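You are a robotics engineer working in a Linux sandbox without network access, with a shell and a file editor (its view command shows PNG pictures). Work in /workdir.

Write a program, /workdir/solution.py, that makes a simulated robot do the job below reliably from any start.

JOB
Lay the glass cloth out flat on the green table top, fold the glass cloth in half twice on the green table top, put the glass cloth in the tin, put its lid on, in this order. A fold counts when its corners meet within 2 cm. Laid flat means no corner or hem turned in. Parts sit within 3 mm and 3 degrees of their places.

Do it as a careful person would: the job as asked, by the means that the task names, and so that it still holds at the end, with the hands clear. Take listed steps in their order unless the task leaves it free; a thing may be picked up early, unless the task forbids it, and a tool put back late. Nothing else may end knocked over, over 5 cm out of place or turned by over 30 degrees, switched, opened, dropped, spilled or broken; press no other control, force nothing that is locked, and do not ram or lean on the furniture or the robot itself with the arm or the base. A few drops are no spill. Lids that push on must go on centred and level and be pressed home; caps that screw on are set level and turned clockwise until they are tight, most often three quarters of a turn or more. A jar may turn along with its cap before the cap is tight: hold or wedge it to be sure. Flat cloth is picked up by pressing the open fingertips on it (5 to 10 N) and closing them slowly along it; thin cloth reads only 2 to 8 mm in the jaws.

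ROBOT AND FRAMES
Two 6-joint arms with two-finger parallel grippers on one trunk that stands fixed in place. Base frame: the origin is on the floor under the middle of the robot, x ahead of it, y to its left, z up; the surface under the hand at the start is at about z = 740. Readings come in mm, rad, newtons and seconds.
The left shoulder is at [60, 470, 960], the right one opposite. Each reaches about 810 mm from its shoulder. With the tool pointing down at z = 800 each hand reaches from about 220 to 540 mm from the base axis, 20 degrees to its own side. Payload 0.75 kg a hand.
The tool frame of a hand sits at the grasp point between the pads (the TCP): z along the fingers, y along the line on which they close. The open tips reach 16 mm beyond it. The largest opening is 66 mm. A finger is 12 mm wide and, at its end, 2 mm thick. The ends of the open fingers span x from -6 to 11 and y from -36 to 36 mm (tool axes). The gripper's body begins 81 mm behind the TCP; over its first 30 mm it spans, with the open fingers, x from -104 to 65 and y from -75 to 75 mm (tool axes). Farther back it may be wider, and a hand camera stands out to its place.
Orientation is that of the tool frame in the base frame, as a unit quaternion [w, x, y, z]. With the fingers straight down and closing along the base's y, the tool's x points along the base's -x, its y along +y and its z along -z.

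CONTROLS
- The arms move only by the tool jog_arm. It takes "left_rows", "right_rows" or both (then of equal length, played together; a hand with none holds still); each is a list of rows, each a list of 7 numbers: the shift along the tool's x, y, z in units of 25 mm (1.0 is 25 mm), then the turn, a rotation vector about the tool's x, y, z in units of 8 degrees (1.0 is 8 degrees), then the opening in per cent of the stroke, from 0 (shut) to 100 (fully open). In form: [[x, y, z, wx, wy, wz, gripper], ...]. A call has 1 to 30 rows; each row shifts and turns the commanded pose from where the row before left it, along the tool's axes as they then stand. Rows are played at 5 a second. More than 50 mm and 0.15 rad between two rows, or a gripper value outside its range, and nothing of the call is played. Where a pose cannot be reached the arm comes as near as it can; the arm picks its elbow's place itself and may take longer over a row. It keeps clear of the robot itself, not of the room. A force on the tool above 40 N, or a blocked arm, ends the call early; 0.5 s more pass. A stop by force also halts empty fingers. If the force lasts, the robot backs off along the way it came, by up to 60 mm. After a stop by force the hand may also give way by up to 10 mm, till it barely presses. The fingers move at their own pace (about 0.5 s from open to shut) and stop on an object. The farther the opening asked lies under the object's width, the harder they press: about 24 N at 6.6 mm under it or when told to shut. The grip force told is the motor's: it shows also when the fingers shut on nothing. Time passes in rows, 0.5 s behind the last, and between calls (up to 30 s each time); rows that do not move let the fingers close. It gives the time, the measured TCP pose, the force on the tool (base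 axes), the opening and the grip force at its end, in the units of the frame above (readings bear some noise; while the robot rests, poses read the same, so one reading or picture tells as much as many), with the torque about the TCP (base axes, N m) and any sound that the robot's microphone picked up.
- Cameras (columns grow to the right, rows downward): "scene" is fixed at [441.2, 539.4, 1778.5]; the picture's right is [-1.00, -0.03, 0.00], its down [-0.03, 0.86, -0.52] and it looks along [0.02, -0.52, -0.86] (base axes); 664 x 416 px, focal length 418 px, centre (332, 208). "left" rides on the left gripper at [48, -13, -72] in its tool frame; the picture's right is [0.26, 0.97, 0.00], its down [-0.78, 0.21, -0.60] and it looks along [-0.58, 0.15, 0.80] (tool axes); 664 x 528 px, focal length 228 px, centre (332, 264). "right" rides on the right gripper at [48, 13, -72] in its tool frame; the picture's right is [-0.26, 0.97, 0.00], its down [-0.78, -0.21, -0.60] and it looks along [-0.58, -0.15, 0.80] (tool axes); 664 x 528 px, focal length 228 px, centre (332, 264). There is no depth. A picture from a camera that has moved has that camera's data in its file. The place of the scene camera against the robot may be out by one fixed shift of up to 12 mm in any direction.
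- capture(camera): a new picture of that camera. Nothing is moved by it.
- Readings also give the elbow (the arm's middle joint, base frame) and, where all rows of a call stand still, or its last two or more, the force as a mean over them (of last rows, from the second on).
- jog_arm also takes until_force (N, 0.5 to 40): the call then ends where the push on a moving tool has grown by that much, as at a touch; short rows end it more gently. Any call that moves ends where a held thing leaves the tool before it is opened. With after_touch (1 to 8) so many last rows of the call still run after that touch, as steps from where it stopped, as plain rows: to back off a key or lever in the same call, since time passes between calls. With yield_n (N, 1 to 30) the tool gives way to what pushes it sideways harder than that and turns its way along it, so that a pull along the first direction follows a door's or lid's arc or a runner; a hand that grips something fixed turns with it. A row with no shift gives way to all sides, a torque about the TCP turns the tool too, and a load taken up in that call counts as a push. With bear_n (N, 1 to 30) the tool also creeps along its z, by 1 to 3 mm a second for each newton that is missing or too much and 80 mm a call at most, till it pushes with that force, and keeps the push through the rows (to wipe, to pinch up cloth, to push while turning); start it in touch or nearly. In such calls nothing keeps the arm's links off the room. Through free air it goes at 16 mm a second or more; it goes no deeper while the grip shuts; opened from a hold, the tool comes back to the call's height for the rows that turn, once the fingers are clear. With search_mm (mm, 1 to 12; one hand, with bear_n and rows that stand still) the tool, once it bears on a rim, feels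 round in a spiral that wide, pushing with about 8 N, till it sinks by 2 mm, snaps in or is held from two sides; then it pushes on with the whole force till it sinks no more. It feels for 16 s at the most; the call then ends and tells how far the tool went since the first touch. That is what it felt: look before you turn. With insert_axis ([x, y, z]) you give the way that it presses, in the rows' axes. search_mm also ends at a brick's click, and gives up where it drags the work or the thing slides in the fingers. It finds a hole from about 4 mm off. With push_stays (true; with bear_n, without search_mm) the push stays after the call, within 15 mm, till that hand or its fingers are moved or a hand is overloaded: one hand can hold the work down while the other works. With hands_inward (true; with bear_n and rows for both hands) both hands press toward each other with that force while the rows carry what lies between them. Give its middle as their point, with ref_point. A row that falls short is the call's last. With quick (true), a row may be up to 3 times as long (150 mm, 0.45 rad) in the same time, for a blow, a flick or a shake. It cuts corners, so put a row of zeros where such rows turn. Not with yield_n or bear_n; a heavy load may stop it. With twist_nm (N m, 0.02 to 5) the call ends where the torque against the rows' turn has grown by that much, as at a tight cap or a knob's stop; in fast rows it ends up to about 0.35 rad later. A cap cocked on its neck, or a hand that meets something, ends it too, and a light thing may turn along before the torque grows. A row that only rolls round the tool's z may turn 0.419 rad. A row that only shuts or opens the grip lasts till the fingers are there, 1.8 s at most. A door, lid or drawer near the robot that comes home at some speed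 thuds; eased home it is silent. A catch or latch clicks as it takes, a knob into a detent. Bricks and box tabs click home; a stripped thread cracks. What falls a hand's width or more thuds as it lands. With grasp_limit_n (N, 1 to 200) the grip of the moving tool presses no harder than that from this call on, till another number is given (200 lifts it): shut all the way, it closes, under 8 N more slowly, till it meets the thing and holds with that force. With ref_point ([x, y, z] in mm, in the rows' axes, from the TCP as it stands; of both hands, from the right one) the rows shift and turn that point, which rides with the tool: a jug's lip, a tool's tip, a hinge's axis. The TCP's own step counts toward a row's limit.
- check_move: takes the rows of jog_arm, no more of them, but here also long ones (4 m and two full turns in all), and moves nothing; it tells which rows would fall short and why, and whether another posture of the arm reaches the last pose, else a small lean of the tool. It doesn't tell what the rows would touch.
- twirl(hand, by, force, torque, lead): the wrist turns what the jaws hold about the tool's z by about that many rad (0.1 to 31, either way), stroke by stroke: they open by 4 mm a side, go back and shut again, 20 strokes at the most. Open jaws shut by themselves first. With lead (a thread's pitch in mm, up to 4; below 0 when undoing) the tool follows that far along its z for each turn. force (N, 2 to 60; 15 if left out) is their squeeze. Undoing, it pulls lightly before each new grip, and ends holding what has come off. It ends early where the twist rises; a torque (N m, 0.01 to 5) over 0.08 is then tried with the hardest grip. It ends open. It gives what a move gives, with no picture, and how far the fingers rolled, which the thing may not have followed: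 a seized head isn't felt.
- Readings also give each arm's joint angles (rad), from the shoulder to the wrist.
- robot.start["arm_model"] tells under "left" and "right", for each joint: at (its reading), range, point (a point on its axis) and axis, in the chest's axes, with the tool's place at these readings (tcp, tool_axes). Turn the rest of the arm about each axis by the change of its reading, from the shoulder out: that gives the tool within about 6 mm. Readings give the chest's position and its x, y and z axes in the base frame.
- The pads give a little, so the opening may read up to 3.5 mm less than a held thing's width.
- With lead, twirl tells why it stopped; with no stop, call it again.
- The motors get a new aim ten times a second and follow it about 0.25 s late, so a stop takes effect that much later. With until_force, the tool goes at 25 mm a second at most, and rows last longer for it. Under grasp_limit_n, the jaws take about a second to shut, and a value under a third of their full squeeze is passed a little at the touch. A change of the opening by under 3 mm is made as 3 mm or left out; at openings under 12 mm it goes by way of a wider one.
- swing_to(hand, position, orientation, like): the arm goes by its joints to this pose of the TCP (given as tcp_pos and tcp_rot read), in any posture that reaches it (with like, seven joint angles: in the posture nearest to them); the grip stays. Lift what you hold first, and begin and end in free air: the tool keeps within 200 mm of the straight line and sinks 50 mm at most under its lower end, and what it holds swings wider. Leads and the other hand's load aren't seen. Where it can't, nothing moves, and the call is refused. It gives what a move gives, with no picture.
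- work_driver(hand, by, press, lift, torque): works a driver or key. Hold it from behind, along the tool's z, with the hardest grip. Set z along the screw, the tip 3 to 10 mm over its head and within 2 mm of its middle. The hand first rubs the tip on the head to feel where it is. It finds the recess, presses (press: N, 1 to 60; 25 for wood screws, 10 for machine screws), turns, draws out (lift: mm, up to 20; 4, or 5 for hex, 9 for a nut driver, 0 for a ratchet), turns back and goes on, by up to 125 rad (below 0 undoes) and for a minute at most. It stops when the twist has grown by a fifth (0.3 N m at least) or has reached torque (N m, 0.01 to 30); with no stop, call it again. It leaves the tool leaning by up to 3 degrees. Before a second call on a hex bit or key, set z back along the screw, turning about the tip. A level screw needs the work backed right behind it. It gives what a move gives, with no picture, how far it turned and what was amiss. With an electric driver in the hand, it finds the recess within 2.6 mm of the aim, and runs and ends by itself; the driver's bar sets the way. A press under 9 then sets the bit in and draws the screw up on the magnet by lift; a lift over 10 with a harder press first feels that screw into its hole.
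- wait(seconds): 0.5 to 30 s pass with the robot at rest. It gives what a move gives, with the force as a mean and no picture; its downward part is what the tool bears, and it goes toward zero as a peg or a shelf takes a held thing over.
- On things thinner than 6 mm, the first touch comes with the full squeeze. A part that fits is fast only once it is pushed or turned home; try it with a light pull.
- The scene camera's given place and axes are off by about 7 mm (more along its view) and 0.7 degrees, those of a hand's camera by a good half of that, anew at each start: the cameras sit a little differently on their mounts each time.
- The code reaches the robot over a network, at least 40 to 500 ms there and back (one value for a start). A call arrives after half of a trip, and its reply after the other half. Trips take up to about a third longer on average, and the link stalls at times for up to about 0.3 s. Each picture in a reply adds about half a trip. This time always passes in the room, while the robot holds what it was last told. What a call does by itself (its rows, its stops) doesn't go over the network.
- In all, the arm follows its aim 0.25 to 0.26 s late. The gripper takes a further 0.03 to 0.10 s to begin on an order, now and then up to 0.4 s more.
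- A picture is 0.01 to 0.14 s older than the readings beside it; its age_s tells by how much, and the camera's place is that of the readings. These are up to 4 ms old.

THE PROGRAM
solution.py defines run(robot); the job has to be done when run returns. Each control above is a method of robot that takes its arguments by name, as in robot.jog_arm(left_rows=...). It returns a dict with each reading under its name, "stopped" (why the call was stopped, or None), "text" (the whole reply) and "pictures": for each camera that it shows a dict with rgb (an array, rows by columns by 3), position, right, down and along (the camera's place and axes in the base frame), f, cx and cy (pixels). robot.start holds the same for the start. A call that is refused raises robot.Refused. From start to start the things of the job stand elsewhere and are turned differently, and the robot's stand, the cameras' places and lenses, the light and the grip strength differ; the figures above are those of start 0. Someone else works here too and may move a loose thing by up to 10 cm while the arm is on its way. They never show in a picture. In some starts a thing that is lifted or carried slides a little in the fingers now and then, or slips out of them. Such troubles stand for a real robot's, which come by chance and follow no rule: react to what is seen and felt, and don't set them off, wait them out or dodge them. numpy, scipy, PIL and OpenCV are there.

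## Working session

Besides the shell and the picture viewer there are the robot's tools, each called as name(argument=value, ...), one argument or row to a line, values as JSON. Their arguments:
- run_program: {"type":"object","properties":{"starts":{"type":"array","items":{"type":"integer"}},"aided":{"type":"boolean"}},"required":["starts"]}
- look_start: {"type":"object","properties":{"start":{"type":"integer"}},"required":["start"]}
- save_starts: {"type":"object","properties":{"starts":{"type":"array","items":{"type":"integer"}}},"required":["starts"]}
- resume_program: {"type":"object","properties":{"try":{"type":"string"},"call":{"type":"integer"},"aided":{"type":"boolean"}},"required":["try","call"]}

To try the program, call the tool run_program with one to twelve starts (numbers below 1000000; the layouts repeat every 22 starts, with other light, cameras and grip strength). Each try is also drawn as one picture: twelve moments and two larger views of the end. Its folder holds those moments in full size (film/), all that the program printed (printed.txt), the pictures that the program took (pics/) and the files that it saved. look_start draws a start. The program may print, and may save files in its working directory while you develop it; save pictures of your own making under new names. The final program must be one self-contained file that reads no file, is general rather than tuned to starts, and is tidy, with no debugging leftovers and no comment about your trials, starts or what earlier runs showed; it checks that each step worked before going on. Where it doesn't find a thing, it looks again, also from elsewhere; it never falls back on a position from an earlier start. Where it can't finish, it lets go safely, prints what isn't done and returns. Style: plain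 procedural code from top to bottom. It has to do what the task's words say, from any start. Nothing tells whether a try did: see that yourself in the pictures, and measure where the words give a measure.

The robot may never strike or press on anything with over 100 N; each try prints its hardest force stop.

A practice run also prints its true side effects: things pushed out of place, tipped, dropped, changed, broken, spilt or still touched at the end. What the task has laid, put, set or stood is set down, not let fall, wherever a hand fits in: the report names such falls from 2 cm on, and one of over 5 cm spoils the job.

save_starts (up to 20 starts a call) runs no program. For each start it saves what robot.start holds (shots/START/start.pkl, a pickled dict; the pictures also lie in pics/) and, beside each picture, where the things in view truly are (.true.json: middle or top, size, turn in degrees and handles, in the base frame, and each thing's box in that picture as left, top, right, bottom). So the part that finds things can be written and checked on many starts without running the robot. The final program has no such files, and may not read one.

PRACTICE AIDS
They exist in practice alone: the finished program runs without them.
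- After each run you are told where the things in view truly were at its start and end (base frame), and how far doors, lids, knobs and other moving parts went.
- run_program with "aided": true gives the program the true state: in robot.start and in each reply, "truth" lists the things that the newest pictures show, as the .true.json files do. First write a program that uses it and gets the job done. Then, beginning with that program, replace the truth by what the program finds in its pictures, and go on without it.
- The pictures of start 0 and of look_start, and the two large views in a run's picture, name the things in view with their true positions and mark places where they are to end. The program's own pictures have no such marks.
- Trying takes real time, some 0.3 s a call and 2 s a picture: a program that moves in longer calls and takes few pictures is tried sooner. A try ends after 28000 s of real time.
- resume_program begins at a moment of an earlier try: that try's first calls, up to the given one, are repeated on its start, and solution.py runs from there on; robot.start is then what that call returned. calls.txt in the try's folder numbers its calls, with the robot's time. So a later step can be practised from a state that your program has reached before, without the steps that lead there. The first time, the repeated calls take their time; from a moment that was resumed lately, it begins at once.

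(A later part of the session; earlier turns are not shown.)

```bash
cd /workdir; cat dev/parts/p7* dev/parts/p9*; cat dev/x31.py
```

```text
# ---------------------------------------------------------------- into the tin

def runway():
    """The bearing in which the tin's left wall faces, and where before it the folded cloth is to wait."""
    facing = 90 + wrapped(state["tin"][2], 90)
    return facing, state["tin"][:2] + (TIN_HALF + 72 + CLOTH / 4) * direction(facing)


def spine_spot(corners, aside):
    """A spot on the folded cloth's spine, that far aside from its middle."""
    near_left, near_right = (corner["place"] for corner in corners[:2])
    inward = bearing(near_left - near_right) - 90
    place = (near_left + near_right) / 2 + aside * unit(near_left - near_right)
    return edge_spot(place, inward, "pad", aside=aside)


def draw_into_tin(spot):
    """Draw the folded cloth by its spine over the tin's wall, in an arc so high that its layers are hardly bent.

    Returns whether all its layers were pinched.
    """
    park(["left"])
    pairs("PADBEFORE")  #D
    if not take({"right": spot}):
        return False
    pairs("PADTAKEN"); note("grips", grip_width("right")); snap("right")  #D
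    if grip_width("right") < 5 * PLY:
        let_go(["right"], TABLE + 3, STROKE)
        return False
    facing = runway()[0]
    middle = state["tin"][:2] - spot["aside"] * direction(facing - 90)
    stations = [{"right": at(middle + ahead * direction(facing), TIN_FLOOR + z)} for ahead, z in (
        (190, 41), (150, 106), (100, 124), (45, 106), (0, 71), (-32, 36), (-46, 18), (-52, 12))]
    carry(stations, 90, upright=False)
    pairs("INTIN"); note("grips", grip_width("right"))  #D
    let_go(["right"], TIN_FLOOR + 6, 56)
    return True


def look_into_tin():
    """Plans of the cloth at the height of the tin's rim and of its floor, or None if it isn't there."""
    measure_tin(state["tin"])
    shot = snap("right")
    views = [table_view([shot], state["tin"], 230, 1.0, z) for z in (TIN_RIM, TIN_FLOOR + 4)]
    draw("tin", views[1]); pairs("TIN")  #D
    inside = all(view["outline"] is not None for view in views) and (
        square_distance(views[0]["outline"], state["tin"]).min() < TIN_HALF - 10)
    return views if inside else None


def lies_folded_in_tin(gap):
    """Look into the tin and draw in what hangs over its rim.

    Returns whether the cloth lies in it with its corners still within that gap.
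    """
    for _ in range(5):
        views, tin = look_into_tin(), state["tin"]
        if not views:
            break
        outline = views[0]["outline"]
        off_centre = square_distance(outline, tin)
        note("in tin", off_centre.max(), views[1]["area"] / CLOTH ** 2)  #D
        if off_centre.max() < TIN_HALF - 2:
            corners = views[1]["area"] < CLOTH ** 2 / 3 and rectangle(views[1], state["spine"] + 180)
            note("TINOFFSET", corners and top_layer_offset(views[1], corners), corners and [np.array([c[k] for c in corners]) for k in ("side", "missing", "bend")])  #D
            return bool(corners) and np.linalg.norm(top_layer_offset(views[1], corners)) < gap
        if off_centre.max() > TIN_HALF + 45:
            break
        outward = unit(outline[off_centre > TIN_HALF - 3].mean(axis=0) - tin[:2])
        pull = min(off_centre.max() - TIN_HALF + 30, 70)
        slide(either_hand(tin[:2] + pull / 2 * outward), tin[:2], -pull * outward, TIN_FLOOR)
    return False


def empty_tin():
    """Lift the cloth out of the tin and drag it out on the table."""
    for _ in range(5):
        views, tin = look_into_tin(), state["tin"]
        if not views:
            return
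        places = views[1]["origin"] + np.argwhere(cv2.erode(views[1]["cloth"], np.ones((9, 9))).T)
        place = places[np.argmin(square_distance(places, tin))]
        if square_distance(place, tin) > TIN_HALF - 45:
            return
        heading = azimuth("right", place)
        travel({"right": (at(place, TIN_RIM + 60), tool_axes(heading), STROKE)})
        move({"right": (at(place, TIN_FLOOR + 26), None, None)}, speed=100, rest=3)
        press({"right": place}, TIN_FLOOR + 5)
        state["pinched"]["right"], state["folds"] = pose_of("right"), 0
        close_slowly({"right": spot_at(place, heading, [heading], "sheet")})
        note("OUT", grip_width("right"))  #D
        if carry([{"right": at(place, TABLE + z)} for z in (80, 200, 380)], 150):
            set_down()
    raise Unfinished("the cloth has come unfolded in the tin and cannot be taken out")


# ---------------------------------------------------------------- putting the lid on

SEATED = 41.0


def seen_from_above(kind, near, lift=0.0, tin=None):
    """The place (x, y, yaw) and lift of the tin or lid as the right hand's camera alone has them, or None.

    A tin (place, lift) under the lid may show beside it.
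    """
    shot = snap("right")
    edge = blue_blobs(shot)[1]
    edge = edge[square_distance(on_plane(shot, edge, lift + (TIN_RIM if kind == "tin" else LID_PLATE)), near) < 135]
    true_thing("tin"); true_thing("tin lid")  #D
    if len(edge) < 100:
        return None
    off_tin = hull_distance(project(shot, solid("tin", *tin)), edge) if tin else np.inf

    def misfits(values):
        off = hull_distance(project(shot, solid(kind, values, values[3])), edge)
        return np.r_[np.minimum(off, off_tin), (values[3] - lift) / 2]

    fit = least_squares(misfits, np.r_[near, lift], loss="soft_l1", f_scale=0.5)
    note("above", kind, fit.x, np.percentile(np.abs(fit.fun), [50, 75, 90]), len(edge))  #D
    return (fit.x[:3], fit.x[3]) if np.percentile(np.abs(fit.fun), 75) < 1.5 else None


def meeting_place():
    """Where the lid lies within reach of both hands."""
    return np.array([345.0, max(0.0, beside_tin() + LID_HALF + 22), 0.0])


def put_lid_back():
    """Take the lid that the right hand holds off the tin and set it down on the table."""
    high = KNOB_TOP + SEATED + 22
    follow({"right": [(at(aim_of("right")[0], high), None, None), (at(meeting_place(), high), None, None),
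                      (at(meeting_place(), KNOB_TOP - 16), None, None)]}, speed=100)
    let_go_of_knob()


def let_go_of_knob():
    set_grip(["right"], 50)
    move({"right": (aim_of("right")[0] + 80 * UP, None, STROKE)}, speed=150)


def hand_lid_over():
    """Put the lid on the table where the right hand gets at it. Returns its place."""
    for _ in range(5):
        park(HANDS)
        lid = locate("lid")
        if distance(lid[:2], state["tin"][:2]) < 190:
            take_knob("right", state["tin"], SEATED + 5, meeting_place())
            put_lid_back()
        elif distance(lid[:2], meeting_place()[:2]) > 40 and lid[1] > meeting_place()[1] - 40:
            shift_lid("left", lid, [meeting_place()])
        else:
            return lid
    raise Unfinished("the lid cannot be brought to the tin")


def set_lid_on(lid, goal):
    """Carry the lid low to the tin and set it down on it at goal. Returns whether it got there."""
    lid = take_knob("right", lid)
    lid = (seen_from_above("lid", lid) or [lid])[0]
    start, turn = pose_of("right")[0], about_z(wrapped(goal[2] - lid[2], 90))
    tip, axes = at(goal, SEATED) + turn @ (start - at(lid, 0)), turn @ aim_of("right")[1]
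    gap = square_distance(solid("lid", lid)[:, :2], goal).min() - TIN_HALF - 35
    beside = start + max(gap, 0) * at(unit(goal[:2] - lid[:2]), 0)
    follow({"right": [(start + 30 * UP, None, None), (beside + 30 * UP, None, None)]}, speed=150)
    if holds_knob("right"):
        follow({"right": [(at(beside, tip[2] + 40), None, None), (tip + 40 * UP, axes, None)]}, speed=150)
        come_down("right", tip + 16 * UP, axes, tolerance=1.5)
        move({"right": (aim_of("right")[0] - 11 * UP, None, None)}, speed=40, rest=2)
        note("lowered", pose_of("right")[0] - tip, upward_force("right"))  #D
    arrived = holds_knob("right")
    let_go_of_knob()
    return arrived


def nudge_lid(lid, shift):
    """Shift the lid on the tin by closing the fingers round where its knob should be."""
    heading = azimuth("right", lid) + wrapped(bearing(shift) + 90 - azimuth("right", lid), 180)
    axes, z = tool_axes(heading), KNOB_TOP + SEATED - 13
    travel({"right": (at(lid, z + 75), axes, STROKE)})
    come_down("right", at(lid, z), axes, tolerance=6.0)
    lid = (seen_from_above("lid", lid, SEATED) or [lid])[0]
    come_down("right", at(lid[:2] + shift, z), axes, tolerance=1.0)
    set_grip(["right"], KNOB_WIDTH + 14)
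    set_grip(["right"], KNOB_WIDTH - 2)
    seen_from_above("lid", lid, SEATED); note("nudged", lid, shift, pose_of("right")[0], grip_width("right"))  #D
    let_go_of_knob()


def put_lid_on():
    """Put the lid on the tin and nudge it until it has sunk in where the tin stands.

    Both are measured from one and the same pose. A lid that lies level but far off
    is hooked over the tin's wall; it is set on anew, with an allowance for the miss.
    """
    def look(kind, *where):
        follow({"right": [(lookout + [0, 20, -40], about_z(6) @ axes, STROKE), (lookout, axes, None)]}, rest=2)
        return seen_from_above(kind, *where) or (None, None)

    allowance = np.zeros(3)
    for _ in range(5):
        lid = hand_lid_over()
        measure_tin(state["tin"])
        lookout, axes = at(state["tin"], TIN_RIM + 190), tool_axes(heading_of(knob_axes("right", lid)))
        tin, rim = look("tin", state["tin"])
        if tin is None or not set_lid_on(lid, tin + allowance):
            continue
        for nudges in range(6):
            lid, lift = look("lid", tin, rim + SEATED, (tin, rim))
            note("LID", lid is not None and (lid - tin, lift - rim))  #D
            if lid is None:
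                break
            off, sunk = distance(lid[:2], tin[:2]), lift < rim + SEATED + 1.8
            if sunk and off < 2.0 and abs(lid[2] - tin[2]) < 2:
                return
            if nudges == 0 and off < 14:
                allowance += 0.7 * (tin - lid)
            if off > (5.5 if sunk else 12) or abs(lid[2] - tin[2]) > 2:
                break
            nudge_lid(lid, max(off, 0 if sunk else 2.5) * unit(tin[:2] - lid[:2]))
    raise Unfinished("the lid does not sit square on the tin")


# ---------------------------------------------------------------- the job

STEPS = ("laying the cloth flat", "folding it twice", "putting it in the tin", "putting the lid on")
PATIENCE, TRIES = 1500.0, 5


def begin(robot):
    start = robot.start
    state.clear()
    state.update({"robot": robot, "readings": start, "sightings": [], "table colour": {}, "adrift": set(),
                  "pinched": {}, "failed": [], "misses": 0, "hung": 0, "pulls": 0, "lays": 0, "done": 0,
                  "folds": 0, "spine": 0.0, "free": "left", "overshoot": 0.0,
                  "offsets": {camera: np.zeros(6) for camera in ("scene",) + HANDS},
                  "mount": {hand: np.zeros(3) for hand in HANDS},
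                  "mounts seen": {hand: [] for hand in HANDS}})
    state["shoulder"] = {hand: np.add(start["chest position"], start["arm_model"][hand]["point"][1])
                         for hand in HANDS}
    state["aim"] = {hand: read_pose(hand) for hand in HANDS}
    state["opening"] = {hand: 100.0 for hand in HANDS}
    for hand in HANDS:
        prepare(hand, start["pictures"][hand])


def corners_meet(view, corners):
    """Whether the corners of the cloth that is folded twice lie close enough together."""
    step, aside = top_layer_offset(view, corners)
    note("OFFSET", step, aside, state["overshoot"])  #D
    return np.hypot(max(step, state["overshoot"]), aside) < allowed_gap()


def allowed_gap():
    """How far apart the corners may seem: short of their limit while a fold is judged and can be done again."""
    return FOLD_GAP + 5 * (state["done"] == 2 or state["readings"]["time"] > PATIENCE - 250)


def lay_fold_and_stow():
    """Look at the cloth and do what comes next for it, until it lies folded in the tin."""
    generator = np.random.default_rng(0)
    centre, spreads, leeway, tries, brushed = None, 0, 0, 0, False
    while state["readings"]["time"] < PATIENCE + 150 * state["done"]:
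        view = survey(centre)
        _D["round"] = _D.get("round", -1) + 1; note("ROUND", state["folds"], spreads, "area", view["area"] / CLOTH ** 2); draw("round", view); pairs("NOW"); dump_state("r%d" % _D["round"]); out_of_time()  #D
        folded = state["folds"] and tries < TRIES and folded_corners(view)
        square = square_corners(view, leeway)
        ears = [corner for corner in square if corner["missing"] > 11 + leeway * brushed]
        centre, tries = view["centre"], tries + 1
        if folded and state["folds"] == 2 and corners_meet(view, folded):
            if state["done"] < 2:
                state["done"], tries = 2, 1
            measure_tin(state["tin"])
            facing, centre = runway()
            turn = wrapped(facing + 180 - state["spine"])
            if distance(view["centre"], centre) > 30 or abs(turn) > 12:
                slide(either_hand(view["centre"], turn), view["centre"], centre - view["centre"])
            elif draw_into_tin(spine_spot(folded, (0, 0, 0, 25, -25, 0)[tries])):
                if lies_folded_in_tin(allowed_gap()):
                    return
                empty_tin()
                centre = None
        elif folded and state["folds"] == 1:
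            spots = end_spots(view, folded)
            if abs(wrapped(state["spine"] - 90, 180)) > 20 or not plan_pinch(spots):
                centre = turn_strip(view)
            elif lift_end(spots):
                tries = 0 if fold_again() else TRIES
                centre = np.array([FAR_END - CLOTH / 4, centre[1]])
                state.update(folds=2, spine=180.0)
        elif ears and not brushed:
            for corner in ears:
                brush_corner(corner)
            brushed = True
        elif square and not ears and plan_pinch(middle_spots(view, square)):
            state["done"] = 1
            if fold_in_half(middle_spots(view, square)):
                centre, tries = np.array([state["top"][0, 0] + 160, state["middle"]]), 0
                state.update(folds=1, spine=0.0)
        else:
            leeway = min(leeway + 4 * bool(square_corners(view, 12)), 10)
            centre = spread(view, lambda: generator.normal(0, 0.7 * spreads))
            spreads, tries, brushed, state["done"] = min(spreads + 1, 6), TRIES, False, 0
    raise Unfinished("the cloth does not come to lie as it should")


def let_go_safely():
    """Lower what the hands still hold until it rests, and open them."""
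    for hand in HANDS:
        if state["opening"][hand] == 0:
            rest = KNOB_TOP - 22 if holds_knob(hand) else TABLE + 10
            move({hand: (at(aim_of(hand)[0], rest), None, None)}, speed=100, until_force=20)
            set_grip([hand], STROKE)
            move({hand: (aim_of(hand)[0] + 80 * UP, None, None)})


def run(robot):
    begin(robot)
    try:
        make_room()
        lay_fold_and_stow()
        state["done"] = 3
        put_lid_on()
    except (Unfinished, robot.Refused) as trouble:
        print("Not done: %s (%s)." % (", ".join(STEPS[state["done"]:]), trouble))
        note("UNFINISHED", trouble)  #D
        let_go_safely()
    park(HANDS)
    pairs("FINAL"); true_thing("tin"); true_thing("tin lid")  #D

_run,_fc,_hl=run,folded_corners,hand_lid_over
def folded_corners(view):
    r=_fc(view); c=true_cloth('chk')
    d=sorted(float(np.linalg.norm((c[i]-c[j]))) for i in range(4) for j in range(i))
    worst=d[1] if state['folds']==1 else d[5]; note('JUDGE',state['folds'],bool(r),worst)
    return r
def hand_lid_over():
    if state['readings']['time']>560: raise Unfinished('debug time limit')
    return _hl()
def run(robot):
    _D['limit']=570
    if start_no()%2:
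        PINCHES['free']=(2, 54.0, -14.0, (0.0, 14.0), 2.0, 8.0); PINCHES['joined']=(2, 54.0, -14.0, (0.0, 12.0), 0.5, 1.0)
    _run(robot)
```

```bash
cd /workdir; for s in 42 44 46 58; do echo "=== $s"; grep -E "TINOFFSET|LID|above|nudged|lowered|UNFIN|LOST|tin lid|knob at" runs/054_start$s/log.txt | awk '$1+0>330' | cut -c1-220 | tail -32; done
```

```text
=== 42
408.4 TINOFFSET [8.7 0.83] ([178.1 174.5 181.2 175.0] [0.84 1.03 1.57 4.8] [3.6 1.59 1.92 1.16])
416.8 TRUE tin lid (586.0 341.0 757.0) -180.0 tilt 0
416.8 knob at [590.4 342.0]
432.6 TRUE tin lid (342.0 -3.0 757.0) 180.0 tilt 0
442.9 TRUE tin lid (342.0 -3.0 757.0) 180.0 tilt 0
442.9 above tin [410.1 -377.8 89.7 -0.16] [0.13 0.22 0.35] 577
446.5 TRUE tin lid (342.0 -3.0 757.0) 180.0 tilt 0
446.5 knob at [342.1 -0.04]
453.3 TRUE tin lid (342.0 -3.0 757.0) 180.0 tilt 0
453.3 above lid [336.7 -6.6 89.2 -0.00] [0.18 0.28 8.5] 337
465.1 lowered [1.42 0.77 17.0] 21.2
471.1 TRUE tin lid (417.0 -373.0 807.0) -177.0 tilt 0
471.1 above lid [417.6 -370.7 92.3 48.3] [0.17 0.31 0.62] 601
471.1 LID ([7.5 7.2 2.68] 48.5)
498.0 TRUE tin lid (417.0 -373.0 807.0) -177.0 tilt 0
498.0 knob at [418.9 -369.1]
523.9 TRUE tin lid (351.0 -2.00 757.0) -177.0 tilt 0
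523.9 above tin [410.0 -377.8 89.7 -0.44] [0.13 0.22 0.34] 580
527.4 TRUE tin lid (351.0 -2.00 757.0) -177.0 tilt 0
527.4 knob at [351.2 0.18]
538.7 TRUE tin lid (390.0 -91.0 757.0) -179.0 tilt 0
538.7 knob at None
541.1 TRUE tin lid (390.0 -91.0 757.0) -179.0 tilt 0
541.1 knob at [390.6 -88.4]
547.9 TRUE tin lid (390.0 -91.0 757.0) -179.0 tilt 0
547.9 above lid [390.6 -90.2 0.42 -3.3] [0.14 0.28 0.93] 584
558.9 lowered [1.72 1.23 8.4] 5.3
565.0 TRUE tin lid (407.0 -383.0 805.0) 178.0 tilt 2
565.0 above lid [406.0 -381.7 87.7 45.4] [0.24 0.46 0.71] 585
565.0 LID ([-3.9 -3.9 -2.00] 45.8)
565.0 UNFINISHED debug time limit
568.1 TRUE tin lid (407.0 -383.0 805.0) 178.0 tilt 2
=== 44
463.8 LOST stopped in row 1 (right hand): the held thing left the tool; the commanded pose is now the measured one ((right [384.7 -248.3 758.8] [377.9 -249.0 750.4])) (right joints allow a turn about the tool's z of: [2.
483.4 TINOFFSET [13.7 1.21] ([180.7 179.1 182.2 174.4] [1.70 2.46 6.6 1.37] [1.62 1.14 0.94 0.83])
492.9 TRUE tin lid (589.0 249.0 757.0) 178.0 tilt 0
492.9 knob at [596.7 248.2]
512.5 TRUE tin lid (338.0 -9.0 757.0) 180.0 tilt 0
524.1 TRUE tin lid (338.0 -9.0 757.0) 180.0 tilt 0
524.1 above tin [415.6 -483.7 90.0 -0.95] [0.10 0.19 0.27] 592
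528.4 TRUE tin lid (338.0 -9.0 757.0) 180.0 tilt 0
528.4 knob at [344.4 -7.2]
540.9 TRUE tin lid (401.0 -37.0 757.0) -180.0 tilt 0
540.9 knob at None
543.4 TRUE tin lid (401.0 -37.0 757.0) -180.0 tilt 0
543.4 knob at [407.7 -36.0]
551.2 TRUE tin lid (402.0 -38.0 757.0) -180.0 tilt 0
551.2 above lid [406.6 -37.4 0.11 -0.54] [0.20 0.30 0.51] 447
563.8 lowered [1.00 0.20 7.5] 3.1
568.8 TRUE tin lid (411.0 -483.0 805.0) 179.0 tilt 2
568.8 above lid [418.5 -487.5 89.2 46.6] [0.52 0.96 1.28] 601
568.8 LID ([2.88 -3.8 -0.79] 47.6)
574.1 TRUE tin lid (411.0 -483.0 805.0) 179.0 tilt 2
574.1 above lid [432.6 -479.8 91.5 41.0] [0.07 0.21 1.22] 331
590.0 TRUE tin lid (412.0 -485.0 807.0) 179.0 tilt 1
590.0 above lid [431.5 -479.6 90.1 41.0] [0.13 0.23 0.35] 190
590.0 nudged [432.6 -479.8 91.5] [-2.88 3.8] [429.3 -477.3 801.1] 22.0
596.2 TRUE tin lid (417.0 -488.0 800.0) 179.0 tilt 5
596.2 above lid [427.3 -493.8 88.8 41.2] [0.40 0.88 2.30] 617
596.2 LID ([11.7 -10.1 -1.16] 42.2)
596.2 UNFINISHED debug time limit
600.0 TRUE tin lid (417.0 -488.0 800.0) 179.0 tilt 5
=== 46
498.0 TRUE tin lid (406.0 -382.0 799.0) 0.00 tilt 0
498.0 above lid [402.9 -387.7 89.2 40.4] [0.04 0.07 0.09] 165
498.0 nudged [416.7 -394.3 91.9] [-5.9 -5.0] [410.8 -399.6 801.2] 22.0
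505.1 TRUE tin lid (406.0 -382.0 799.0) 0.00 tilt 0
505.1 above lid [404.6 -380.2 89.5 39.8] [0.19 0.36 1.57] 580
505.1 LID ([-4.0 -2.41 -0.37] 39.9)
511.6 TRUE tin lid (406.0 -382.0 799.0) 0.00 tilt 0
511.6 above lid [403.1 -388.3 89.2 40.7] [0.06 0.18 4.1] 399
518.7 TRUE tin lid (406.0 -382.0 799.0) 0.00 tilt 0
518.7 above lid [403.4 -378.4 89.1 40.5] [0.04 0.07 0.10] 261
518.7 nudged [403.1 -388.3 89.2] [4.0 2.41] [406.2 -386.8 800.9] 25.2
525.9 TRUE tin lid (406.0 -382.0 799.0) 0.00 tilt 0
525.9 above lid [405.0 -379.9 89.6 39.9] [0.16 0.30 1.21] 583
525.9 LID ([-3.6 -2.10 -0.34] 40.0)
532.7 TRUE tin lid (406.0 -382.0 799.0) 0.00 tilt 0
532.7 above lid [404.3 -373.0 89.2 40.6] [0.05 0.56 6.0] 409
539.8 TRUE tin lid (413.0 -378.0 799.0) 0.00 tilt 0
539.8 above lid [410.3 -363.8 89.1 40.5] [0.04 0.06 0.08] 314
539.8 nudged [404.3 -373.0 89.2] [3.6 2.10] [406.7 -372.7 800.9] 25.2
547.0 TRUE tin lid (413.0 -378.0 799.0) 0.00 tilt 0
547.0 above lid [411.4 -375.8 89.4 40.5] [0.21 1.22 1.54] 589
547.0 LID ([2.75 1.94 -0.52] 40.6)
553.6 TRUE tin lid (413.0 -378.0 799.0) 0.00 tilt 0
553.6 above lid [410.3 -368.1 89.1 40.8] [0.07 0.12 1.29] 405
561.0 TRUE tin lid (414.0 -377.0 799.0) 0.00 tilt 0
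561.0 above lid [411.6 -372.6 89.1 40.2] [0.04 0.08 0.11] 316
561.0 nudged [410.3 -368.1 89.1] [-2.75 -1.94] [407.1 -370.7 800.6] 25.2
568.2 TRUE tin lid (414.0 -377.0 799.0) 0.00 tilt 0
568.2 above lid [412.5 -374.8 89.4 40.3] [0.37 2.84 3.0] 592
568.2 LID False
568.2 UNFINISHED debug time limit
571.0 TRUE tin lid (414.0 -377.0 799.0) 0.00 tilt 0
=== 58
481.3 TRUE tin lid (345.0 -8.0 757.0) 0.00 tilt 0
491.6 TRUE tin lid (345.0 -8.0 757.0) 0.00 tilt 0
491.6 above tin [407.3 -477.9 0.06 -0.15] [0.16 0.30 0.45] 588
495.5 TRUE tin lid (345.0 -8.0 757.0) 0.00 tilt 0
495.5 knob at [340.2 -5.0]
502.1 TRUE tin lid (345.0 -9.0 757.0) 0.00 tilt 0
502.1 above lid [339.3 -6.6 89.8 -5.6] [0.32 0.61 0.90] 750
514.1 lowered [1.71 -1.46 7.5] 5.1
518.7 TRUE tin lid (415.0 -480.0 803.0) 1.00 tilt 2
518.7 above lid [415.4 -477.8 0.37 43.8] [0.29 0.69 1.45] 599
518.7 LID ([8.2 0.10 0.30] 44.0)
526.3 TRUE tin lid (415.0 -480.0 803.0) 1.00 tilt 2
526.3 above lid [414.1 -490.7 0.55 43.0] [0.19 0.52 0.98] 421
540.6 LOST stopped in row 2 (right hand): the held thing left the tool; the commanded pose is now the measured one ((right [411.8 -496.7 819.0] [412.8 -497.3 820.5])) (right joints allow a turn about the tool's z of: [1.
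541.8 TRUE tin lid (411.0 -474.0 799.0) 0.00 tilt 0
541.8 above lid [405.2 -510.4 -0.18 39.7] [0.16 0.25 0.32] 431
541.8 nudged [414.1 -490.7 0.55] [-8.2 -0.10] [405.2 -491.8 801.5] 21.8
550.1 TRUE tin lid (411.0 -474.0 799.0) 0.00 tilt 0
550.1 above lid [408.2 -472.2 0.12 40.2] [0.17 4.3 5.6] 583
550.1 LID False
577.7 TRUE tin lid (411.0 -474.0 799.0) 0.00 tilt 0
577.7 knob at [407.2 -472.9]
588.8 LOST stopped in row 30 (right hand): the held thing left the tool; the commanded pose is now the measured one ((right [349.3 8.3 810.8] [348.3 10.7 776.9])) (right joints allow a turn about the tool's z of: [2.967,
602.4 TRUE tin lid (345.0 -12.0 757.0) 2.00 tilt 0
602.4 above tin [403.1 -472.8 0.24 -0.12] [0.16 0.28 0.43] 586
606.3 TRUE tin lid (345.0 -12.0 757.0) 2.00 tilt 0
606.3 knob at [339.9 -8.6]
613.3 TRUE tin lid (345.0 -12.0 757.0) 2.00 tilt 0
613.3 above lid [339.2 -9.3 1.95 -5.4] [0.19 0.49 0.85] 721
616.3 LOST stopped in row 6 (right hand): the held thing left the tool; the commanded pose is now the measured one ((right [358.3 -136.4 794.0] [372.7 -193.6 807.8])) (right joints allow a turn about the tool's z of: [3.
619.0 UNFINISHED debug time limit
622.4 TRUE tin lid (346.0 -67.0 757.0) 3.0 tilt 0
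```

```bash
cd /workdir; grep -E "ROUND|LOST|SLIPPED|TURN|pull|lay |EAR|EMPTY|REFUSED" runs/054_start55/log.txt | cut -c1-330 | head -90
```

```text
 36.1 ROUND 0 0 area 0.20
 52.4 ROUND 0 1 area 0.20
 68.1 ROUND 0 2 area 0.20
 68.1 TURN [416.1 -75.6] 45
 74.7 ROUND 0 3 area 0.20
 90.3 ROUND 0 4 area 0.20
107.0 ROUND 0 5 area 0.20
107.0 TURN [415.8 -75.5] 45
112.7 ROUND 0 6 area 0.20
121.8 ROUND 0 6 area 0.20
138.8 ROUND 0 6 area 0.20
138.8 TURN [415.8 -75.5] 45
144.4 ROUND 0 6 area 0.20
158.0 LOST stopped in row 3 (right hand): the force on the tool passed its limit at 55 N (the readings are from after the stop); the commanded pose is now the measured one ((left [476.3 27.1 761.0] [471.7 29.6 741.2]) (right [372.6 -65.8 761.2] [367.0 -85.8 714.9])) (left joints allow a turn about the tool's z of: [2.443, -3.665
160.1 LOST stopped in row 6 (right hand): the force on the tool passed its limit at 55 N (the readings are from after the stop); the commanded pose is now the measured one ((left [477.7 25.5 759.1] [469.2 32.2 735.2]) (right [374.3 -66.1 761.7] [365.6 -90.1 710.8])) (left joints allow a turn about the tool's z of: [2.443, -3.665
162.1 LOST stopped in row 6 (right hand): the force on the tool passed its limit at 51 N (the readings are from after the stop); the commanded pose is now the measured one ((left [478.6 25.5 760.6] [466.1 35.0 729.4]) (right [375.0 -66.4 762.5] [364.4 -95.3 706.3])) (left joints allow a turn about the tool's z of: [2.443, -3.665
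164.2 LOST stopped in row 7 (right hand): the force on the tool passed its limit at 55 N (the readings are from after the stop); the commanded pose is now the measured one ((left [478.4 25.6 760.8] [462.5 37.8 723.8]) (right [377.0 -67.0 763.1] [363.1 -101.3 701.3])) (left joints allow a turn about the tool's z of: [2.443, -3.66
166.4 LOST stopped in row 7 (right hand): the force on the tool passed its limit at 52 N (the readings are from after the stop); the commanded pose is now the measured one ((left [478.5 24.8 761.1] [458.9 40.6 718.1]) (right [377.5 -67.4 763.6] [361.0 -108.7 695.4])) (left joints allow a turn about the tool's z of: [2.443, -3.66
168.8 LOST stopped in row 8 (right hand): the force on the tool passed its limit at 51 N (the readings are from after the stop); the commanded pose is now the measured one ((left [478.0 24.4 762.0] [455.1 43.4 712.5]) (right [377.4 -68.0 763.9] [357.4 -116.3 688.7])) (left joints allow a turn about the tool's z of: [2.443, -3.66
182.0 lay 420.0 268.0
185.3 LOST None ((left [472.2 16.6 760.0] [467.1 17.5 753.3]) (right [406.2 -73.7 761.7] [391.2 -91.1 718.3])) (left joints allow a turn about the tool's z of: [2.443, -3.491] right joints allow a turn about the tool's z of: [5.236, -0.873] stops so far: 6, the hardest at 55 N)
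188.7 LOST stopped in row 6 (right hand): the force on the tool passed its limit at 48 N (the readings are from after the stop); the commanded pose is now the measured one ((left [478.3 26.7 758.9] [492.4 46.1 758.2]) (right [403.6 -83.8 764.4] [360.9 -124.0 721.8])) (left joints allow a turn about the tool's z of: [2.443, -3.49
206.9 ROUND 0 6 area 0.22
217.8 ROUND 0 6 area 0.22
229.1 ROUND 0 6 area 0.22
229.1 TURN [426.3 -84.2] 45
234.2 ROUND 0 6 area 0.22
245.1 ROUND 0 6 area 0.22
255.8 ROUND 0 6 area 0.22
255.8 TURN [426.0 -84.9] 45
261.0 ROUND 0 6 area 0.22
272.1 ROUND 0 6 area 0.22
282.9 ROUND 0 6 area 0.22
282.9 TURN [424.8 -86.1] 45
288.3 ROUND 0 6 area 0.22
299.8 ROUND 0 6 area 0.22
310.7 ROUND 0 6 area 0.22
310.7 TURN [424.5 -86.2] 45
316.1 ROUND 0 6 area 0.22
325.6 ROUND 0 6 area 0.22
337.0 ROUND 0 6 area 0.22
337.0 TURN [424.2 -86.2] 45
342.2 ROUND 0 6 area 0.22
353.1 ROUND 0 6 area 0.22
365.8 LOST stopped in row 3 (right hand): the force on the tool passed its limit at 56 N (the readings are from after the stop); the commanded pose is now the measured one ((left [511.4 32.7 759.9] [507.2 34.3 743.3]) (right [386.1 -166.1 758.3] [377.1 -185.7 718.5])) (left joints allow a turn about the tool's z of: [3.491, -2.4
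367.7 LOST stopped in row 5 (right hand): the force on the tool passed its limit at 54 N (the readings are from after the stop); the commanded pose is now the measured one ((left [513.2 30.1 762.4] [504.3 36.8 737.1]) (right [386.4 -166.5 759.4] [375.2 -188.5 715.8])) (left joints allow a turn about the tool's z of: [3.491, -2.4
369.6 LOST stopped in row 6 (right hand): the force on the tool passed its limit at 58 N (the readings are from after the stop); the commanded pose is now the measured one ((left [513.1 29.8 762.4] [500.8 39.4 730.9]) (right [385.2 -167.7 760.4] [373.3 -191.3 712.8])) (left joints allow a turn about the tool's z of: [3.491, -2.4
371.4 LOST stopped in row 5 (right hand): the force on the tool passed its limit at 60 N (the readings are from after the stop); the commanded pose is now the measured one ((left [512.3 29.0 761.0] [496.8 41.8 724.8]) (right [385.2 -168.3 761.3] [371.5 -194.2 709.8])) (left joints allow a turn about the tool's z of: [3.491, -2.4
373.5 LOST stopped in row 6 (right hand): the force on the tool passed its limit at 46 N (the readings are from after the stop); the commanded pose is now the measured one ((left [511.5 28.9 762.7] [492.9 44.3 718.6]) (right [387.3 -166.7 761.7] [369.8 -197.2 706.5])) (left joints allow a turn about the tool's z of: [3.665, -2.4
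375.4 LOST stopped in row 5 (right hand): the force on the tool passed its limit at 58 N (the readings are from after the stop); the commanded pose is now the measured one ((left [510.4 28.5 762.1] [488.6 46.6 712.5]) (right [386.6 -168.0 762.9] [368.0 -200.7 703.4])) (left joints allow a turn about the tool's z of: [3.665, -2.4
381.9 EMPTY (left right) left=-0.04 right=-0.04
390.2 LOST stopped in row 4 (right hand): the force on the tool passed its limit at 47 N (the readings are from after the stop); the commanded pose is now the measured one ((left [504.3 28.0 760.7] [496.5 32.7 743.9]) (right [362.5 -178.6 758.7] [346.5 -198.7 721.1])) (left joints allow a turn about the tool's z of: [3.491, -2.4
392.1 LOST stopped in row 6 (right hand): the force on the tool passed its limit at 60 N (the readings are from after the stop); the commanded pose is now the measured one ((left [504.0 27.5 762.8] [493.1 35.2 737.8]) (right [360.9 -180.6 759.8] [344.3 -201.4 719.0])) (left joints allow a turn about the tool's z of: [3.665, -2.4
394.0 LOST stopped in row 5 (right hand): the force on the tool passed its limit at 53 N (the readings are from after the stop); the commanded pose is now the measured one ((left [503.9 26.7 763.2] [489.3 37.7 731.8]) (right [361.1 -180.5 760.9] [342.6 -204.5 716.6])) (left joints allow a turn about the tool's z of: [3.665, -2.4
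395.8 LOST stopped in row 5 (right hand): the force on the tool passed its limit at 63 N (the readings are from after the stop); the commanded pose is now the measured one ((left [503.0 27.0 762.5] [485.4 40.2 725.7]) (right [361.1 -181.2 762.2] [340.9 -207.3 713.8])) (left joints allow a turn about the tool's z of: [3.665, -2.2
397.6 LOST stopped in row 5 (right hand): the force on the tool passed its limit at 63 N (the readings are from after the stop); the commanded pose is now the measured one ((left [501.8 26.5 761.5] [481.2 42.6 719.6]) (right [360.3 -182.4 762.9] [339.3 -210.9 711.2])) (left joints allow a turn about the tool's z of: [3.665, -2.2
399.4 LOST stopped in row 5 (right hand): the force on the tool passed its limit at 58 N (the readings are from after the stop); the commanded pose is now the measured one ((left [500.8 26.3 761.6] [476.7 44.7 713.5]) (right [358.7 -183.7 763.6] [338.1 -214.9 708.2])) (left joints allow a turn about the tool's z of: [3.665, -2.2
406.1 EMPTY (left right) left=-0.04 right=-0.04
410.7 LOST stopped in row 4 (right hand): the force on the tool passed its limit at 43 N (the readings are from after the stop); the commanded pose is now the measured one ((left [494.1 24.7 770.1] [493.1 22.5 765.7]) (right [345.0 -184.6 759.0] [341.8 -192.3 738.6])) (left joints allow a turn about the tool's z of: [3.491, -2.4
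412.6 LOST stopped in row 5 (right hand): the force on the tool passed its limit at 46 N (the readings are from after the stop); the commanded pose is now the measured one ((left [493.1 20.8 771.3] [492.4 20.3 765.7]) (right [339.5 -191.3 758.7] [339.7 -198.9 739.1])) (left joints allow a turn about the tool's z of: [3.491, -2.4
414.3 LOST stopped in row 4 (right hand): the force on the tool passed its limit at 47 N (the readings are from after the stop); the commanded pose is now the measured one ((left [492.8 21.8 764.1] [487.0 25.1 743.3]) (right [341.2 -190.7 759.2] [336.8 -202.3 723.4])) (left joints allow a turn about the tool's z of: [3.491, -2.4
415.9 LOST stopped in row 5 (right hand): the force on the tool passed its limit at 64 N (the readings are from after the stop); the commanded pose is now the measured one ((left [492.0 22.2 761.5] [484.0 27.6 737.2]) (right [340.8 -191.0 759.7] [335.2 -204.3 720.3])) (left joints allow a turn about the tool's z of: [3.491, -2.4
417.5 LOST stopped in row 4 (right hand): the force on the tool passed its limit at 65 N (the readings are from after the stop); the commanded pose is now the measured one ((left [491.4 21.5 761.4] [480.8 30.2 731.1]) (right [339.9 -191.4 760.1] [333.5 -206.5 717.3])) (left joints allow a turn about the tool's z of: [3.491, -2.4
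419.2 LOST stopped in row 4 (right hand): the force on the tool passed its limit at 69 N (the readings are from after the stop); the commanded pose is now the measured one ((left [490.7 21.0 761.8] [477.5 32.7 725.1]) (right [340.2 -191.1 760.6] [331.9 -208.6 714.1])) (left joints allow a turn about the tool's z of: [3.491, -2.4
420.9 LOST stopped in row 4 (right hand): the force on the tool passed its limit at 60 N (the readings are from after the stop); the commanded pose is now the measured one ((left [490.4 20.6 762.3] [474.0 35.1 719.1]) (right [340.2 -191.2 761.4] [330.3 -210.9 711.0])) (left joints allow a turn about the tool's z of: [3.491, -2.4
422.5 LOST stopped in row 4 (right hand): the force on the tool passed its limit at 70 N (the readings are from after the stop); the commanded pose is now the measured one ((left [489.2 20.3 762.4] [470.5 37.6 713.0]) (right [340.6 -191.3 761.7] [328.8 -213.3 707.9])) (left joints allow a turn about the tool's z of: [3.665, -2.4
440.6 ROUND 0 6 area 0.22
440.6 TURN [406.5 -99.4] 45
445.6 ROUND 0 6 area 0.22
456.4 ROUND 0 6 area 0.22
467.2 ROUND 0 6 area 0.22
467.2 TURN [409.4 -99.1] 45
472.1 ROUND 0 6 area 0.22
482.9 ROUND 0 6 area 0.22
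493.4 ROUND 0 6 area 0.22
493.4 TURN [409.5 -99.0] 45
498.5 ROUND 0 6 area 0.22
509.2 ROUND 0 6 area 0.22
521.0 LOST stopped in row 2 (right hand): the force on the tool passed its limit at 49 N (the readings are from after the stop); the commanded pose is now the measured one ((left [498.9 10.6 756.6] [493.5 13.5 737.3]) (right [367.0 -56.7 759.7] [367.3 -80.7 712.0])) (left joints allow a turn about the tool's z of: [1.92, -4.014]
523.0 LOST stopped in row 6 (right hand): the force on the tool passed its limit at 57 N (the readings are from after the stop); the commanded pose is now the measured one ((left [499.3 9.4 756.7] [491.0 16.4 730.8]) (right [367.9 -57.1 760.9] [365.7 -84.2 708.3])) (left joints allow a turn about the tool's z of: [1.92, -4.014] 
525.1 LOST stopped in row 6 (right hand): the force on the tool passed its limit at 50 N (the readings are from after the stop); the commanded pose is now the measured one ((left [500.2 8.6 759.1] [487.4 19.7 724.5]) (right [366.8 -59.2 761.5] [364.3 -87.9 704.7])) (left joints allow a turn about the tool's z of: [1.92, -4.014] 
527.1 LOST stopped in row 6 (right hand): the force on the tool passed its limit at 51 N (the readings are from after the stop); the commanded pose is now the measured one ((left [499.9 8.7 759.4] [483.7 23.1 718.1]) (right [368.9 -57.9 762.5] [362.6 -91.6 700.9])) (left joints allow a turn about the tool's z of: [1.92, -4.189] 
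529.1 LOST stopped in row 6 (right hand): the force on the tool passed its limit at 57 N (the readings are from after the stop); the commanded pose is now the measured one ((left [499.0 9.4 758.5] [479.9 26.5 711.7]) (right [367.9 -60.4 763.4] [361.4 -96.0 697.0])) (left joints allow a turn about the tool's z of: [1.92, -4.189] 
531.2 LOST stopped in row 6 (right hand): the force on the tool passed its limit at 59 N (the readings are from after the stop); the commanded pose is now the measured one ((left [498.1 9.9 758.6] [476.0 30.1 705.1]) (right [368.9 -61.0 764.2] [360.0 -100.4 692.9])) (left joints allow a turn about the tool's z of: [1.745, -4.189
543.5 EMPTY (left) left=0.04 right=-0.04
564.4 lay 420.0 268.0
567.9 LOST stopped in row 5 (right hand): the force on the tool passed its limit at 47 N (the readings are from after the stop); the commanded pose is now the measured one ((left [435.9 13.6 752.3] [435.5 15.8 742.2]) (right [394.4 -57.5 760.1] [387.5 -67.3 721.9])) (left joints allow a turn about the tool's z of: [1.047, -4.887
571.3 LOST None ((left [433.5 14.9 750.7] [435.5 15.7 747.2]) (right [384.2 -70.8 762.8] [364.1 -96.9 730.1])) (left joints allow a turn about the tool's z of: [1.047, -5.061] right joints allow a turn about the tool's z of: [4.712, -1.396] stops so far: 34, the hardest at 70 N)
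578.0 LOST None ((left [334.3 804.2 1014.9] [338.0 804.5 1022.7]) (right [271.8 223.1 805.1] [284.2 244.4 858.6])) (left joints allow a turn about the tool's z of: [0.524, -5.411] right joints allow a turn about the tool's z of: [3.142, -1.745] stops so far: 34, the hardest at 70 N)
591.3 ROUND 0 6 area 0.24
```

```bash
cd /workdir; grep -l " LID " runs/*/log.txt | tr '\n' ' '; echo; for f in $(grep -l " LID " runs/*/log.txt | tail -22); do echo "== $f"; grep -E " LID |lowered" $f | cut -c1-80 | tr '\n' ';' | cut -c1-600; echo; done
```

```text
runs/034_start9/log.txt runs/038_start9/log.txt runs/039_start4/log.txt runs/040_start0/log.txt runs/040_start13/log.txt runs/042_start0/log.txt runs/043_start6/log.txt runs/043_start9/log.txt runs/044_start13/log.txt runs/048_start3/log.txt runs/048_start9/log.txt runs/049_start1/log.txt runs/049_start2/log.txt runs/049_start5/log.txt runs/049_start6/log.txt runs/054_start42/log.txt runs/054_start44/log.txt runs/054_start46/log.txt runs/054_start58/log.txt 
== runs/034_start9/log.txt
475.4 lowered 12 [1.19 -0.47 4.1] -0.36 0.62 0.05;478.0 lowered 0 [0.23 -1.14 -4.2] 0.07 0.39 11.1;480.5 lowered 0 [0.63 0.13 -2.36] -0.07 0.36 13.7;486.6 LID ([-8.2 0.05 -0.20] 39.9);498.4 lowered 12 [3.2 -1.21 4.5] -0.23 0.41 0.33;500.8 lowered 0 [-0.99 0.78 -0.64] -0.10 0.47 2.18;503.5 lowered 0 [-1.16 -0.48 -4.1] -0.22 0.32 12.3;505.9 lowered 0 [-1.39 -2.59 -2.66] 0.47 0.57 15.8;508.5 lowered 0 [0.67 1.30 0.19] 0.03 0.26 21.1;514.0 LID ([0.38 5.2 1.05] 47.2);526.4 lowered 12 [0.76 -0.24 5.8] -0.04 0.38 0.05;528.8 lowered 0 [1.15 -0.89 -4.5] -0.26 0.46 11.2;531.4 lowered 0 [-1.31 -0.47 -0.7

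== runs/038_start9/log.txt
456.6 lowered [2.46 0.12 5.1] 4.0;461.7 LID ([3.9 0.31 0.23] 44.6);489.1 LID ([-0.38 0.48 0.15] 40.7);

== runs/039_start4/log.txt
482.1 lowered [0.27 0.25 4.9] 0.27;487.6 LID ([0.28 -0.25 -0.17] 40.3);

== runs/040_start0/log.txt
589.0 lowered [0.36 0.94 5.4] 0.62;593.1 LID ([0.13 0.26 0.38] 40.4);

== runs/040_start13/log.txt
379.9 lowered [-0.30 0.43 6.3] -0.63;384.1 LID ([-0.50 -0.38 0.21] 40.4);

== runs/042_start0/log.txt
449.5 lowered [0.49 0.17 4.7] -0.18;453.6 LID ([0.55 -0.09 0.32] 40.6);

== runs/043_start6/log.txt
489.6 lowered [-2.21 -0.63 7.9] 0.36;493.9 LID ([-2.77 -0.10 0.60] 43.3);510.2 LID ([-0.69 -0.29 -0.03] 40.3);

== runs/043_start9/log.txt
409.4 lowered [2.50 0.05 6.0] 1.80;414.3 LID ([4.6 0.42 0.29] 44.6);439.2 LID ([-0.66 -0.39 0.16] 40.4);

== runs/044_start13/log.txt
444.0 lowered [0.07 -0.69 5.7] 0.90;448.0 LID ([-0.68 0.20 -0.01] 40.3);

== runs/048_start3/log.txt
477.6 lowered [1.17 -0.32 6.7] 1.35;481.6 LID ([0.27 -0.32 -0.32] 40.1);

== runs/048_start9/log.txt
512.8 lowered [1.77 0.49 10.9] 13.6;517.7 LID ([1.99 0.76 -4.3] 48.2);575.3 lowered [1.40 0.18 6.4] 3.4;580.2 LID ([0.85 -0.68 3.3] 48.4);663.8 lowered [0.48 -0.23 7.2] 0.02;668.6 LID ([-0.18 1.00 0.13] 40.5);

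== runs/049_start1/log.txt
437.7 lowered [-0.56 -1.10 5.3] 1.56;441.9 LID ([0.93 0.51 0.34] 40.3);

== runs/049_start2/log.txt
541.0 lowered [0.33 -0.67 9.6] 11.9;545.7 LID ([0.35 2.29 -0.86] 45.1);566.2 LID ([-0.29 -0.69 0.22] 40.2);

== runs/049_start5/log.txt
414.9 lowered [2.52 -0.38 7.1] 0.92;418.8 LID ([7.1 5.3 0.14] 45.2);440.5 LID ([-5.0 -3.0 0.53] 40.7);502.3 lowered [0.19 -0.62 4.7] -0.29;506.2 LID ([-0.44 -0.10 0.35] 40.2);

== runs/049_start6/log.txt
434.1 lowered [0.29 0.18 6.0] -0.27;438.1 LID ([0.10 -0.08 0.30] 40.3);

== runs/054_start42/log.txt
465.1 lowered [1.42 0.77 17.0] 21.2;471.1 LID ([7.5 7.2 2.68] 48.5);558.9 lowered [1.72 1.23 8.4] 5.3;565.0 LID ([-3.9 -3.9 -2.00] 45.8);

== runs/054_start44/log.txt
563.8 lowered [1.00 0.20 7.5] 3.1;568.8 LID ([2.88 -3.8 -0.79] 47.6);596.2 LID ([11.7 -10.1 -1.16] 42.2);

== runs/054_start46/log.txt
479.8 lowered [1.42 -0.98 9.6] 12.8;484.1 LID ([5.9 5.0 0.03] 49.7);505.1 LID ([-4.0 -2.41 -0.37] 39.9);525.9 LID ([-3.6 -2.10 -0.34] 40.0);547.0 LID ([2.75 1.94 -0.52] 40.6);568.2 LID False;

== runs/054_start58/log.txt
514.1 lowered [1.71 -1.46 7.5] 5.1;518.7 LID ([8.2 0.10 0.30] 44.0);550.1 LID False;
```

```bash
cd /workdir; sed -n 1,75p runs/054_start55/log.txt | grep -vE "knob |^ *[0-9.]+ (left|right) " | cut -c1-330
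```

```text
  3.0   . l [152.8 199.6 929.3] lag [2.78 -0.39 -0.71] hd -69 tl 0 ro 0 F [2.40 -3.6 0.40] g 66.0 w3
  3.0   . r [152.4 -199.7 932.1] lag [2.38 0.26 2.05] hd 70 tl 1 ro -1 F [0.50 1.50 1.40] g 66.0 w3
  3.0 find scene lid (3.4 [398.9 241.7 86.9]) 90
  3.0 find scene tin (9.2 [419.8 169.2 96.6]) 124
  6.9   . l [405.7 236.9 1062.7] lag [-1.65 0.90 1.14] hd -34 tl -0 ro -0 F [-5.4 2.60 -2.30] g 66.0 w11
  6.9   . r [266.7 -32.4 1107.8] lag [-3.9 -4.7 -6.3] hd 64 tl 38 ro -1 F [-3.5 -4.2 -2.90] g 66.0 w11
  6.9 find left lid (1.27 [423.5 283.9 86.2]) 139
  6.9 find right lid (1.94 [397.8 279.8 85.2]) 106
  6.9 find scene lid (3.4 [399.0 241.7 86.8]) 90
  6.9 calibrated scene=[5.8 -1.70 10.9 0.44 0.03 -0.26] left=[0.83 -0.27 -0.54 -2.51 2.00 -0.32] right=[0.61 -0.14 -0.15 -1.42 0.38 -0.48] left=[-5.4 4.7 4.0] right=[0.00 0.00 0.00] ([401.5 277.1 86.7]) 0.93
  6.9 TRUE tin lid (400.0 277.0 757.0) 177.0 tilt 0
 10.8   . r [352.0 49.9 1043.6] lag [-1.56 -1.59 -4.0] hd 61 tl 30 ro -1 F [-5.5 -7.4 -2.90] g 66.0 w21
 10.8 find right tin (18.0 [401.6 280.2 86.5]) 143
 10.8 calibrated scene=[2.92 -12.5 9.3 0.43 0.09 0.56] left=[-0.37 -0.58 -0.20 -4.3 2.31 -2.83] right=[-3.6 -4.0 0.26 4.6 5.1 -7.3] left=[-5.4 4.7 4.0] right=[0.87 1.37 -2.67] ([381.5 258.9 87.5] [381.0 269.6 88.6]) 47.4
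 10.8 TRUE tin (410.0 -380.0 765.0) -90.0 tilt 0
 13.7   . r [316.3 118.4 1024.5] lag [-0.49 -3.3 -7.6] hd 67 tl 35 ro -1 F [-2.00 -6.1 -0.70] g 66.0 w27
 13.7 find right tin (9.8 [406.2 257.5 87.7]) 118
 13.7 calibrated scene=[-3.6 -12.7 6.3 0.40 0.51 -0.49] left=[-0.02 -0.42 -0.45 -3.7 2.10 -0.18] right=[0.88 -5.2 1.49 -1.66 4.0 1.09] left=[-5.4 4.7 4.0] right=[1.39 1.89 -3.9] ([391.5 263.4 85.4] [387.8 276.7 85.2] [395.5 271.9 85.2]) 71.4
 13.7 TRUE tin (410.0 -380.0 765.0) -90.0 tilt 0
 13.7 top [[198.7 -548.9] [917.9 450.0]] middle 606.3
 17.5   . l [401.7 273.6 852.3] lag [0.14 -3.6 3.3] hd -30 tl 1 ro -1 F [1.10 -0.30 1.20] g 66.0 w37
 17.5 find left lid (1.43 [393.4 266.1 87.2]) 129
 17.5 TRUE tin lid (400.0 277.0 757.0) 177.0 tilt 0
 20.9   . l [395.7 263.4 768.6] lag [2.26 -2.66 4.6] hd -29 tl 1 ro -0 F [1.50 -0.40 1.30] g 66.0 w44
 20.9 came down [-2.26 2.66 -9.6]
 23.2   . l [393.9 264.8 759.7] lag [2.76 -3.9 5.3] hd -29 tl 1 ro -0 F [1.20 0.60 2.10] g 66.0 w48
 23.2 came down [-0.50 1.26 -0.66]
 24.7   . l [393.2 264.5 759.2] lag [2.02 -4.2 4.8] hd -29 tl 0 ro -0 F [0.80 0.20 7.1] g 25.5 w50
 27.2   . l [582.8 324.7 779.0] lag [-7.1 -3.8 -4.2] hd -26 tl -0 ro -1 F [-5.7 1.50 -1.00] g 25.5 w54
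 28.7   . l [588.8 323.3 761.0] lag [-1.07 -5.2 8.8] hd -26 tl 0 ro -1 F [-7.6 1.60 10.9] g 25.5 w58
 30.3   . l [588.0 320.3 757.1] lag [-1.84 -8.1 5.0] hd -27 tl 0 ro -1 F [-9.2 1.60 5.9] g 65.0 w61
 31.7   . l [584.0 323.9 838.6] lag [-5.8 -4.5 -15.6] hd -27 tl -2 ro -1 F [0.00 -0.10 -2.10] g 65.5 w63
 31.7 find left lid (0.91 [593.8 323.2 89.0]) 111
 31.7 TRUE tin lid (597.0 342.0 757.0) 180.0 tilt 0
 36.1   . l [418.6 128.7 1002.8] lag [-0.51 0.41 -11.6] hd -90 tl 14 ro -1 F [1.60 -1.00 -2.10] g 65.5 w72
 36.1   . r [418.4 -243.1 1008.1] lag [-0.70 -0.60 -6.3] hd 90 tl 15 ro 1 F [-0.30 -0.80 -1.00] g 66.0 w72
 36.1 TRUE survey open 0.20 top 815.0 ((364 -6 741) (349 -152 741) (489 -34 798) (520 48 741))
 36.1 ROUND 0 0 area 0.20
 36.1 TRUE NOW open 0.20 top 815.0 ((364 -6 741) (349 -152 741) (489 -34 798) (520 48 741))
 36.1 PAIRS NOW (105 140 147 165 192 263)
 36.1 STATE r0
 36.1 flat? ()
 36.1 flat? ()
 36.1 options ((-62.9 [332.5 -27.6] [318.0 -153.6]) (-27.9 [329.1 -64.3] [318.0 -153.6]) (-5.3 [394.5 -24.4] [318.0 -153.6]))
 46.5   . l [359.0 -26.2 819.7] lag [3.2 -1.11 4.7] hd 43 tl -16 ro -0 F [0.60 -0.10 1.50] g 65.5 w91
 46.5   . r [316.5 -152.1 820.8] lag [7.3 1.46 5.8] hd 33 tl 21 ro -0 F [1.00 0.80 2.00] g 66.0 w91
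 46.5 corner left [332.5 -27.6] place=[336.4 -18.8] inward=-28.6 index=363 angles=[103.8 85.4 85.7]
 46.5 corner right [318.0 -153.6] ()
 52.4   . l [415.2 106.5 1007.5] lag [1.04 -1.67 -6.9] hd -90 tl 15 ro -1 F [5.4 -3.9 1.00] g 65.5 w102
 52.4   . r [410.8 -264.1 1013.4] lag [-3.4 -1.44 -0.97] hd 90 tl 15 ro -0 F [-5.2 -2.20 -2.30] g 66.0 w102
 52.4 TRUE survey open 0.20 top 815.0 ((364 -6 741) (349 -152 741) (489 -34 798) (520 48 741))
 52.4 ROUND 0 1 area 0.20
 52.4 TRUE NOW open 0.20 top 815.0 ((364 -6 741) (349 -152 741) (489 -34 798) (520 48 741))
 52.4 PAIRS NOW (105 140 147 165 192 263)
 52.4 STATE r1
 52.4 flat? ()
 52.4 flat? ()
 52.4 options ((-45.3 [334.0 -24.8] [316.6 -151.1]) (7.2 [450.4 24.2] [334.0 -24.8]) (11.2 [393.2 -23.6] [316.6 -151.1]))
 62.2   . l [359.5 -22.6 820.2] lag [3.1 -0.04 5.2] hd 43 tl -16 ro -0 F [2.10 -0.30 2.00] g 65.5 w121
 62.2   . r [311.1 -149.8 820.3] lag [6.6 2.60 5.3] hd 30 tl 25 ro -0 F [0.40 1.70 0.90] g 66.0 w121
 62.2 corner left [334.0 -24.8] place=[335.4 -19.7] inward=-26.8 index=374 angles=[101.4 84.7 84.5]
 62.2 corner right [316.6 -151.1] ()
 68.1   . l [416.1 107.1 1007.1] lag [-0.22 -2.36 -7.2] hd -90 tl 15 ro -1 F [5.7 -5.3 1.40] g 65.5 w134
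 68.1   . r [412.5 -262.1 1013.2] lag [-3.8 -0.76 -1.18] hd 90 tl 15 ro -0 F [-5.8 -1.80 -1.40] g 66.0 w134
 68.1 TRUE survey open 0.20 top 815.0 ((364 -6 741) (349 -152 741) (489 -34 798) (520 48 741))
 68.1 ROUND 0 2 area 0.20
 68.1 TRUE NOW open 0.20 top 815.0 ((364 -6 741) (349 -152 741) (489 -34 798) (520 48 741))
 68.1 PAIRS NOW (105 140 147 165 192 263)
 68.1 STATE r2
 68.1 flat? ()
```

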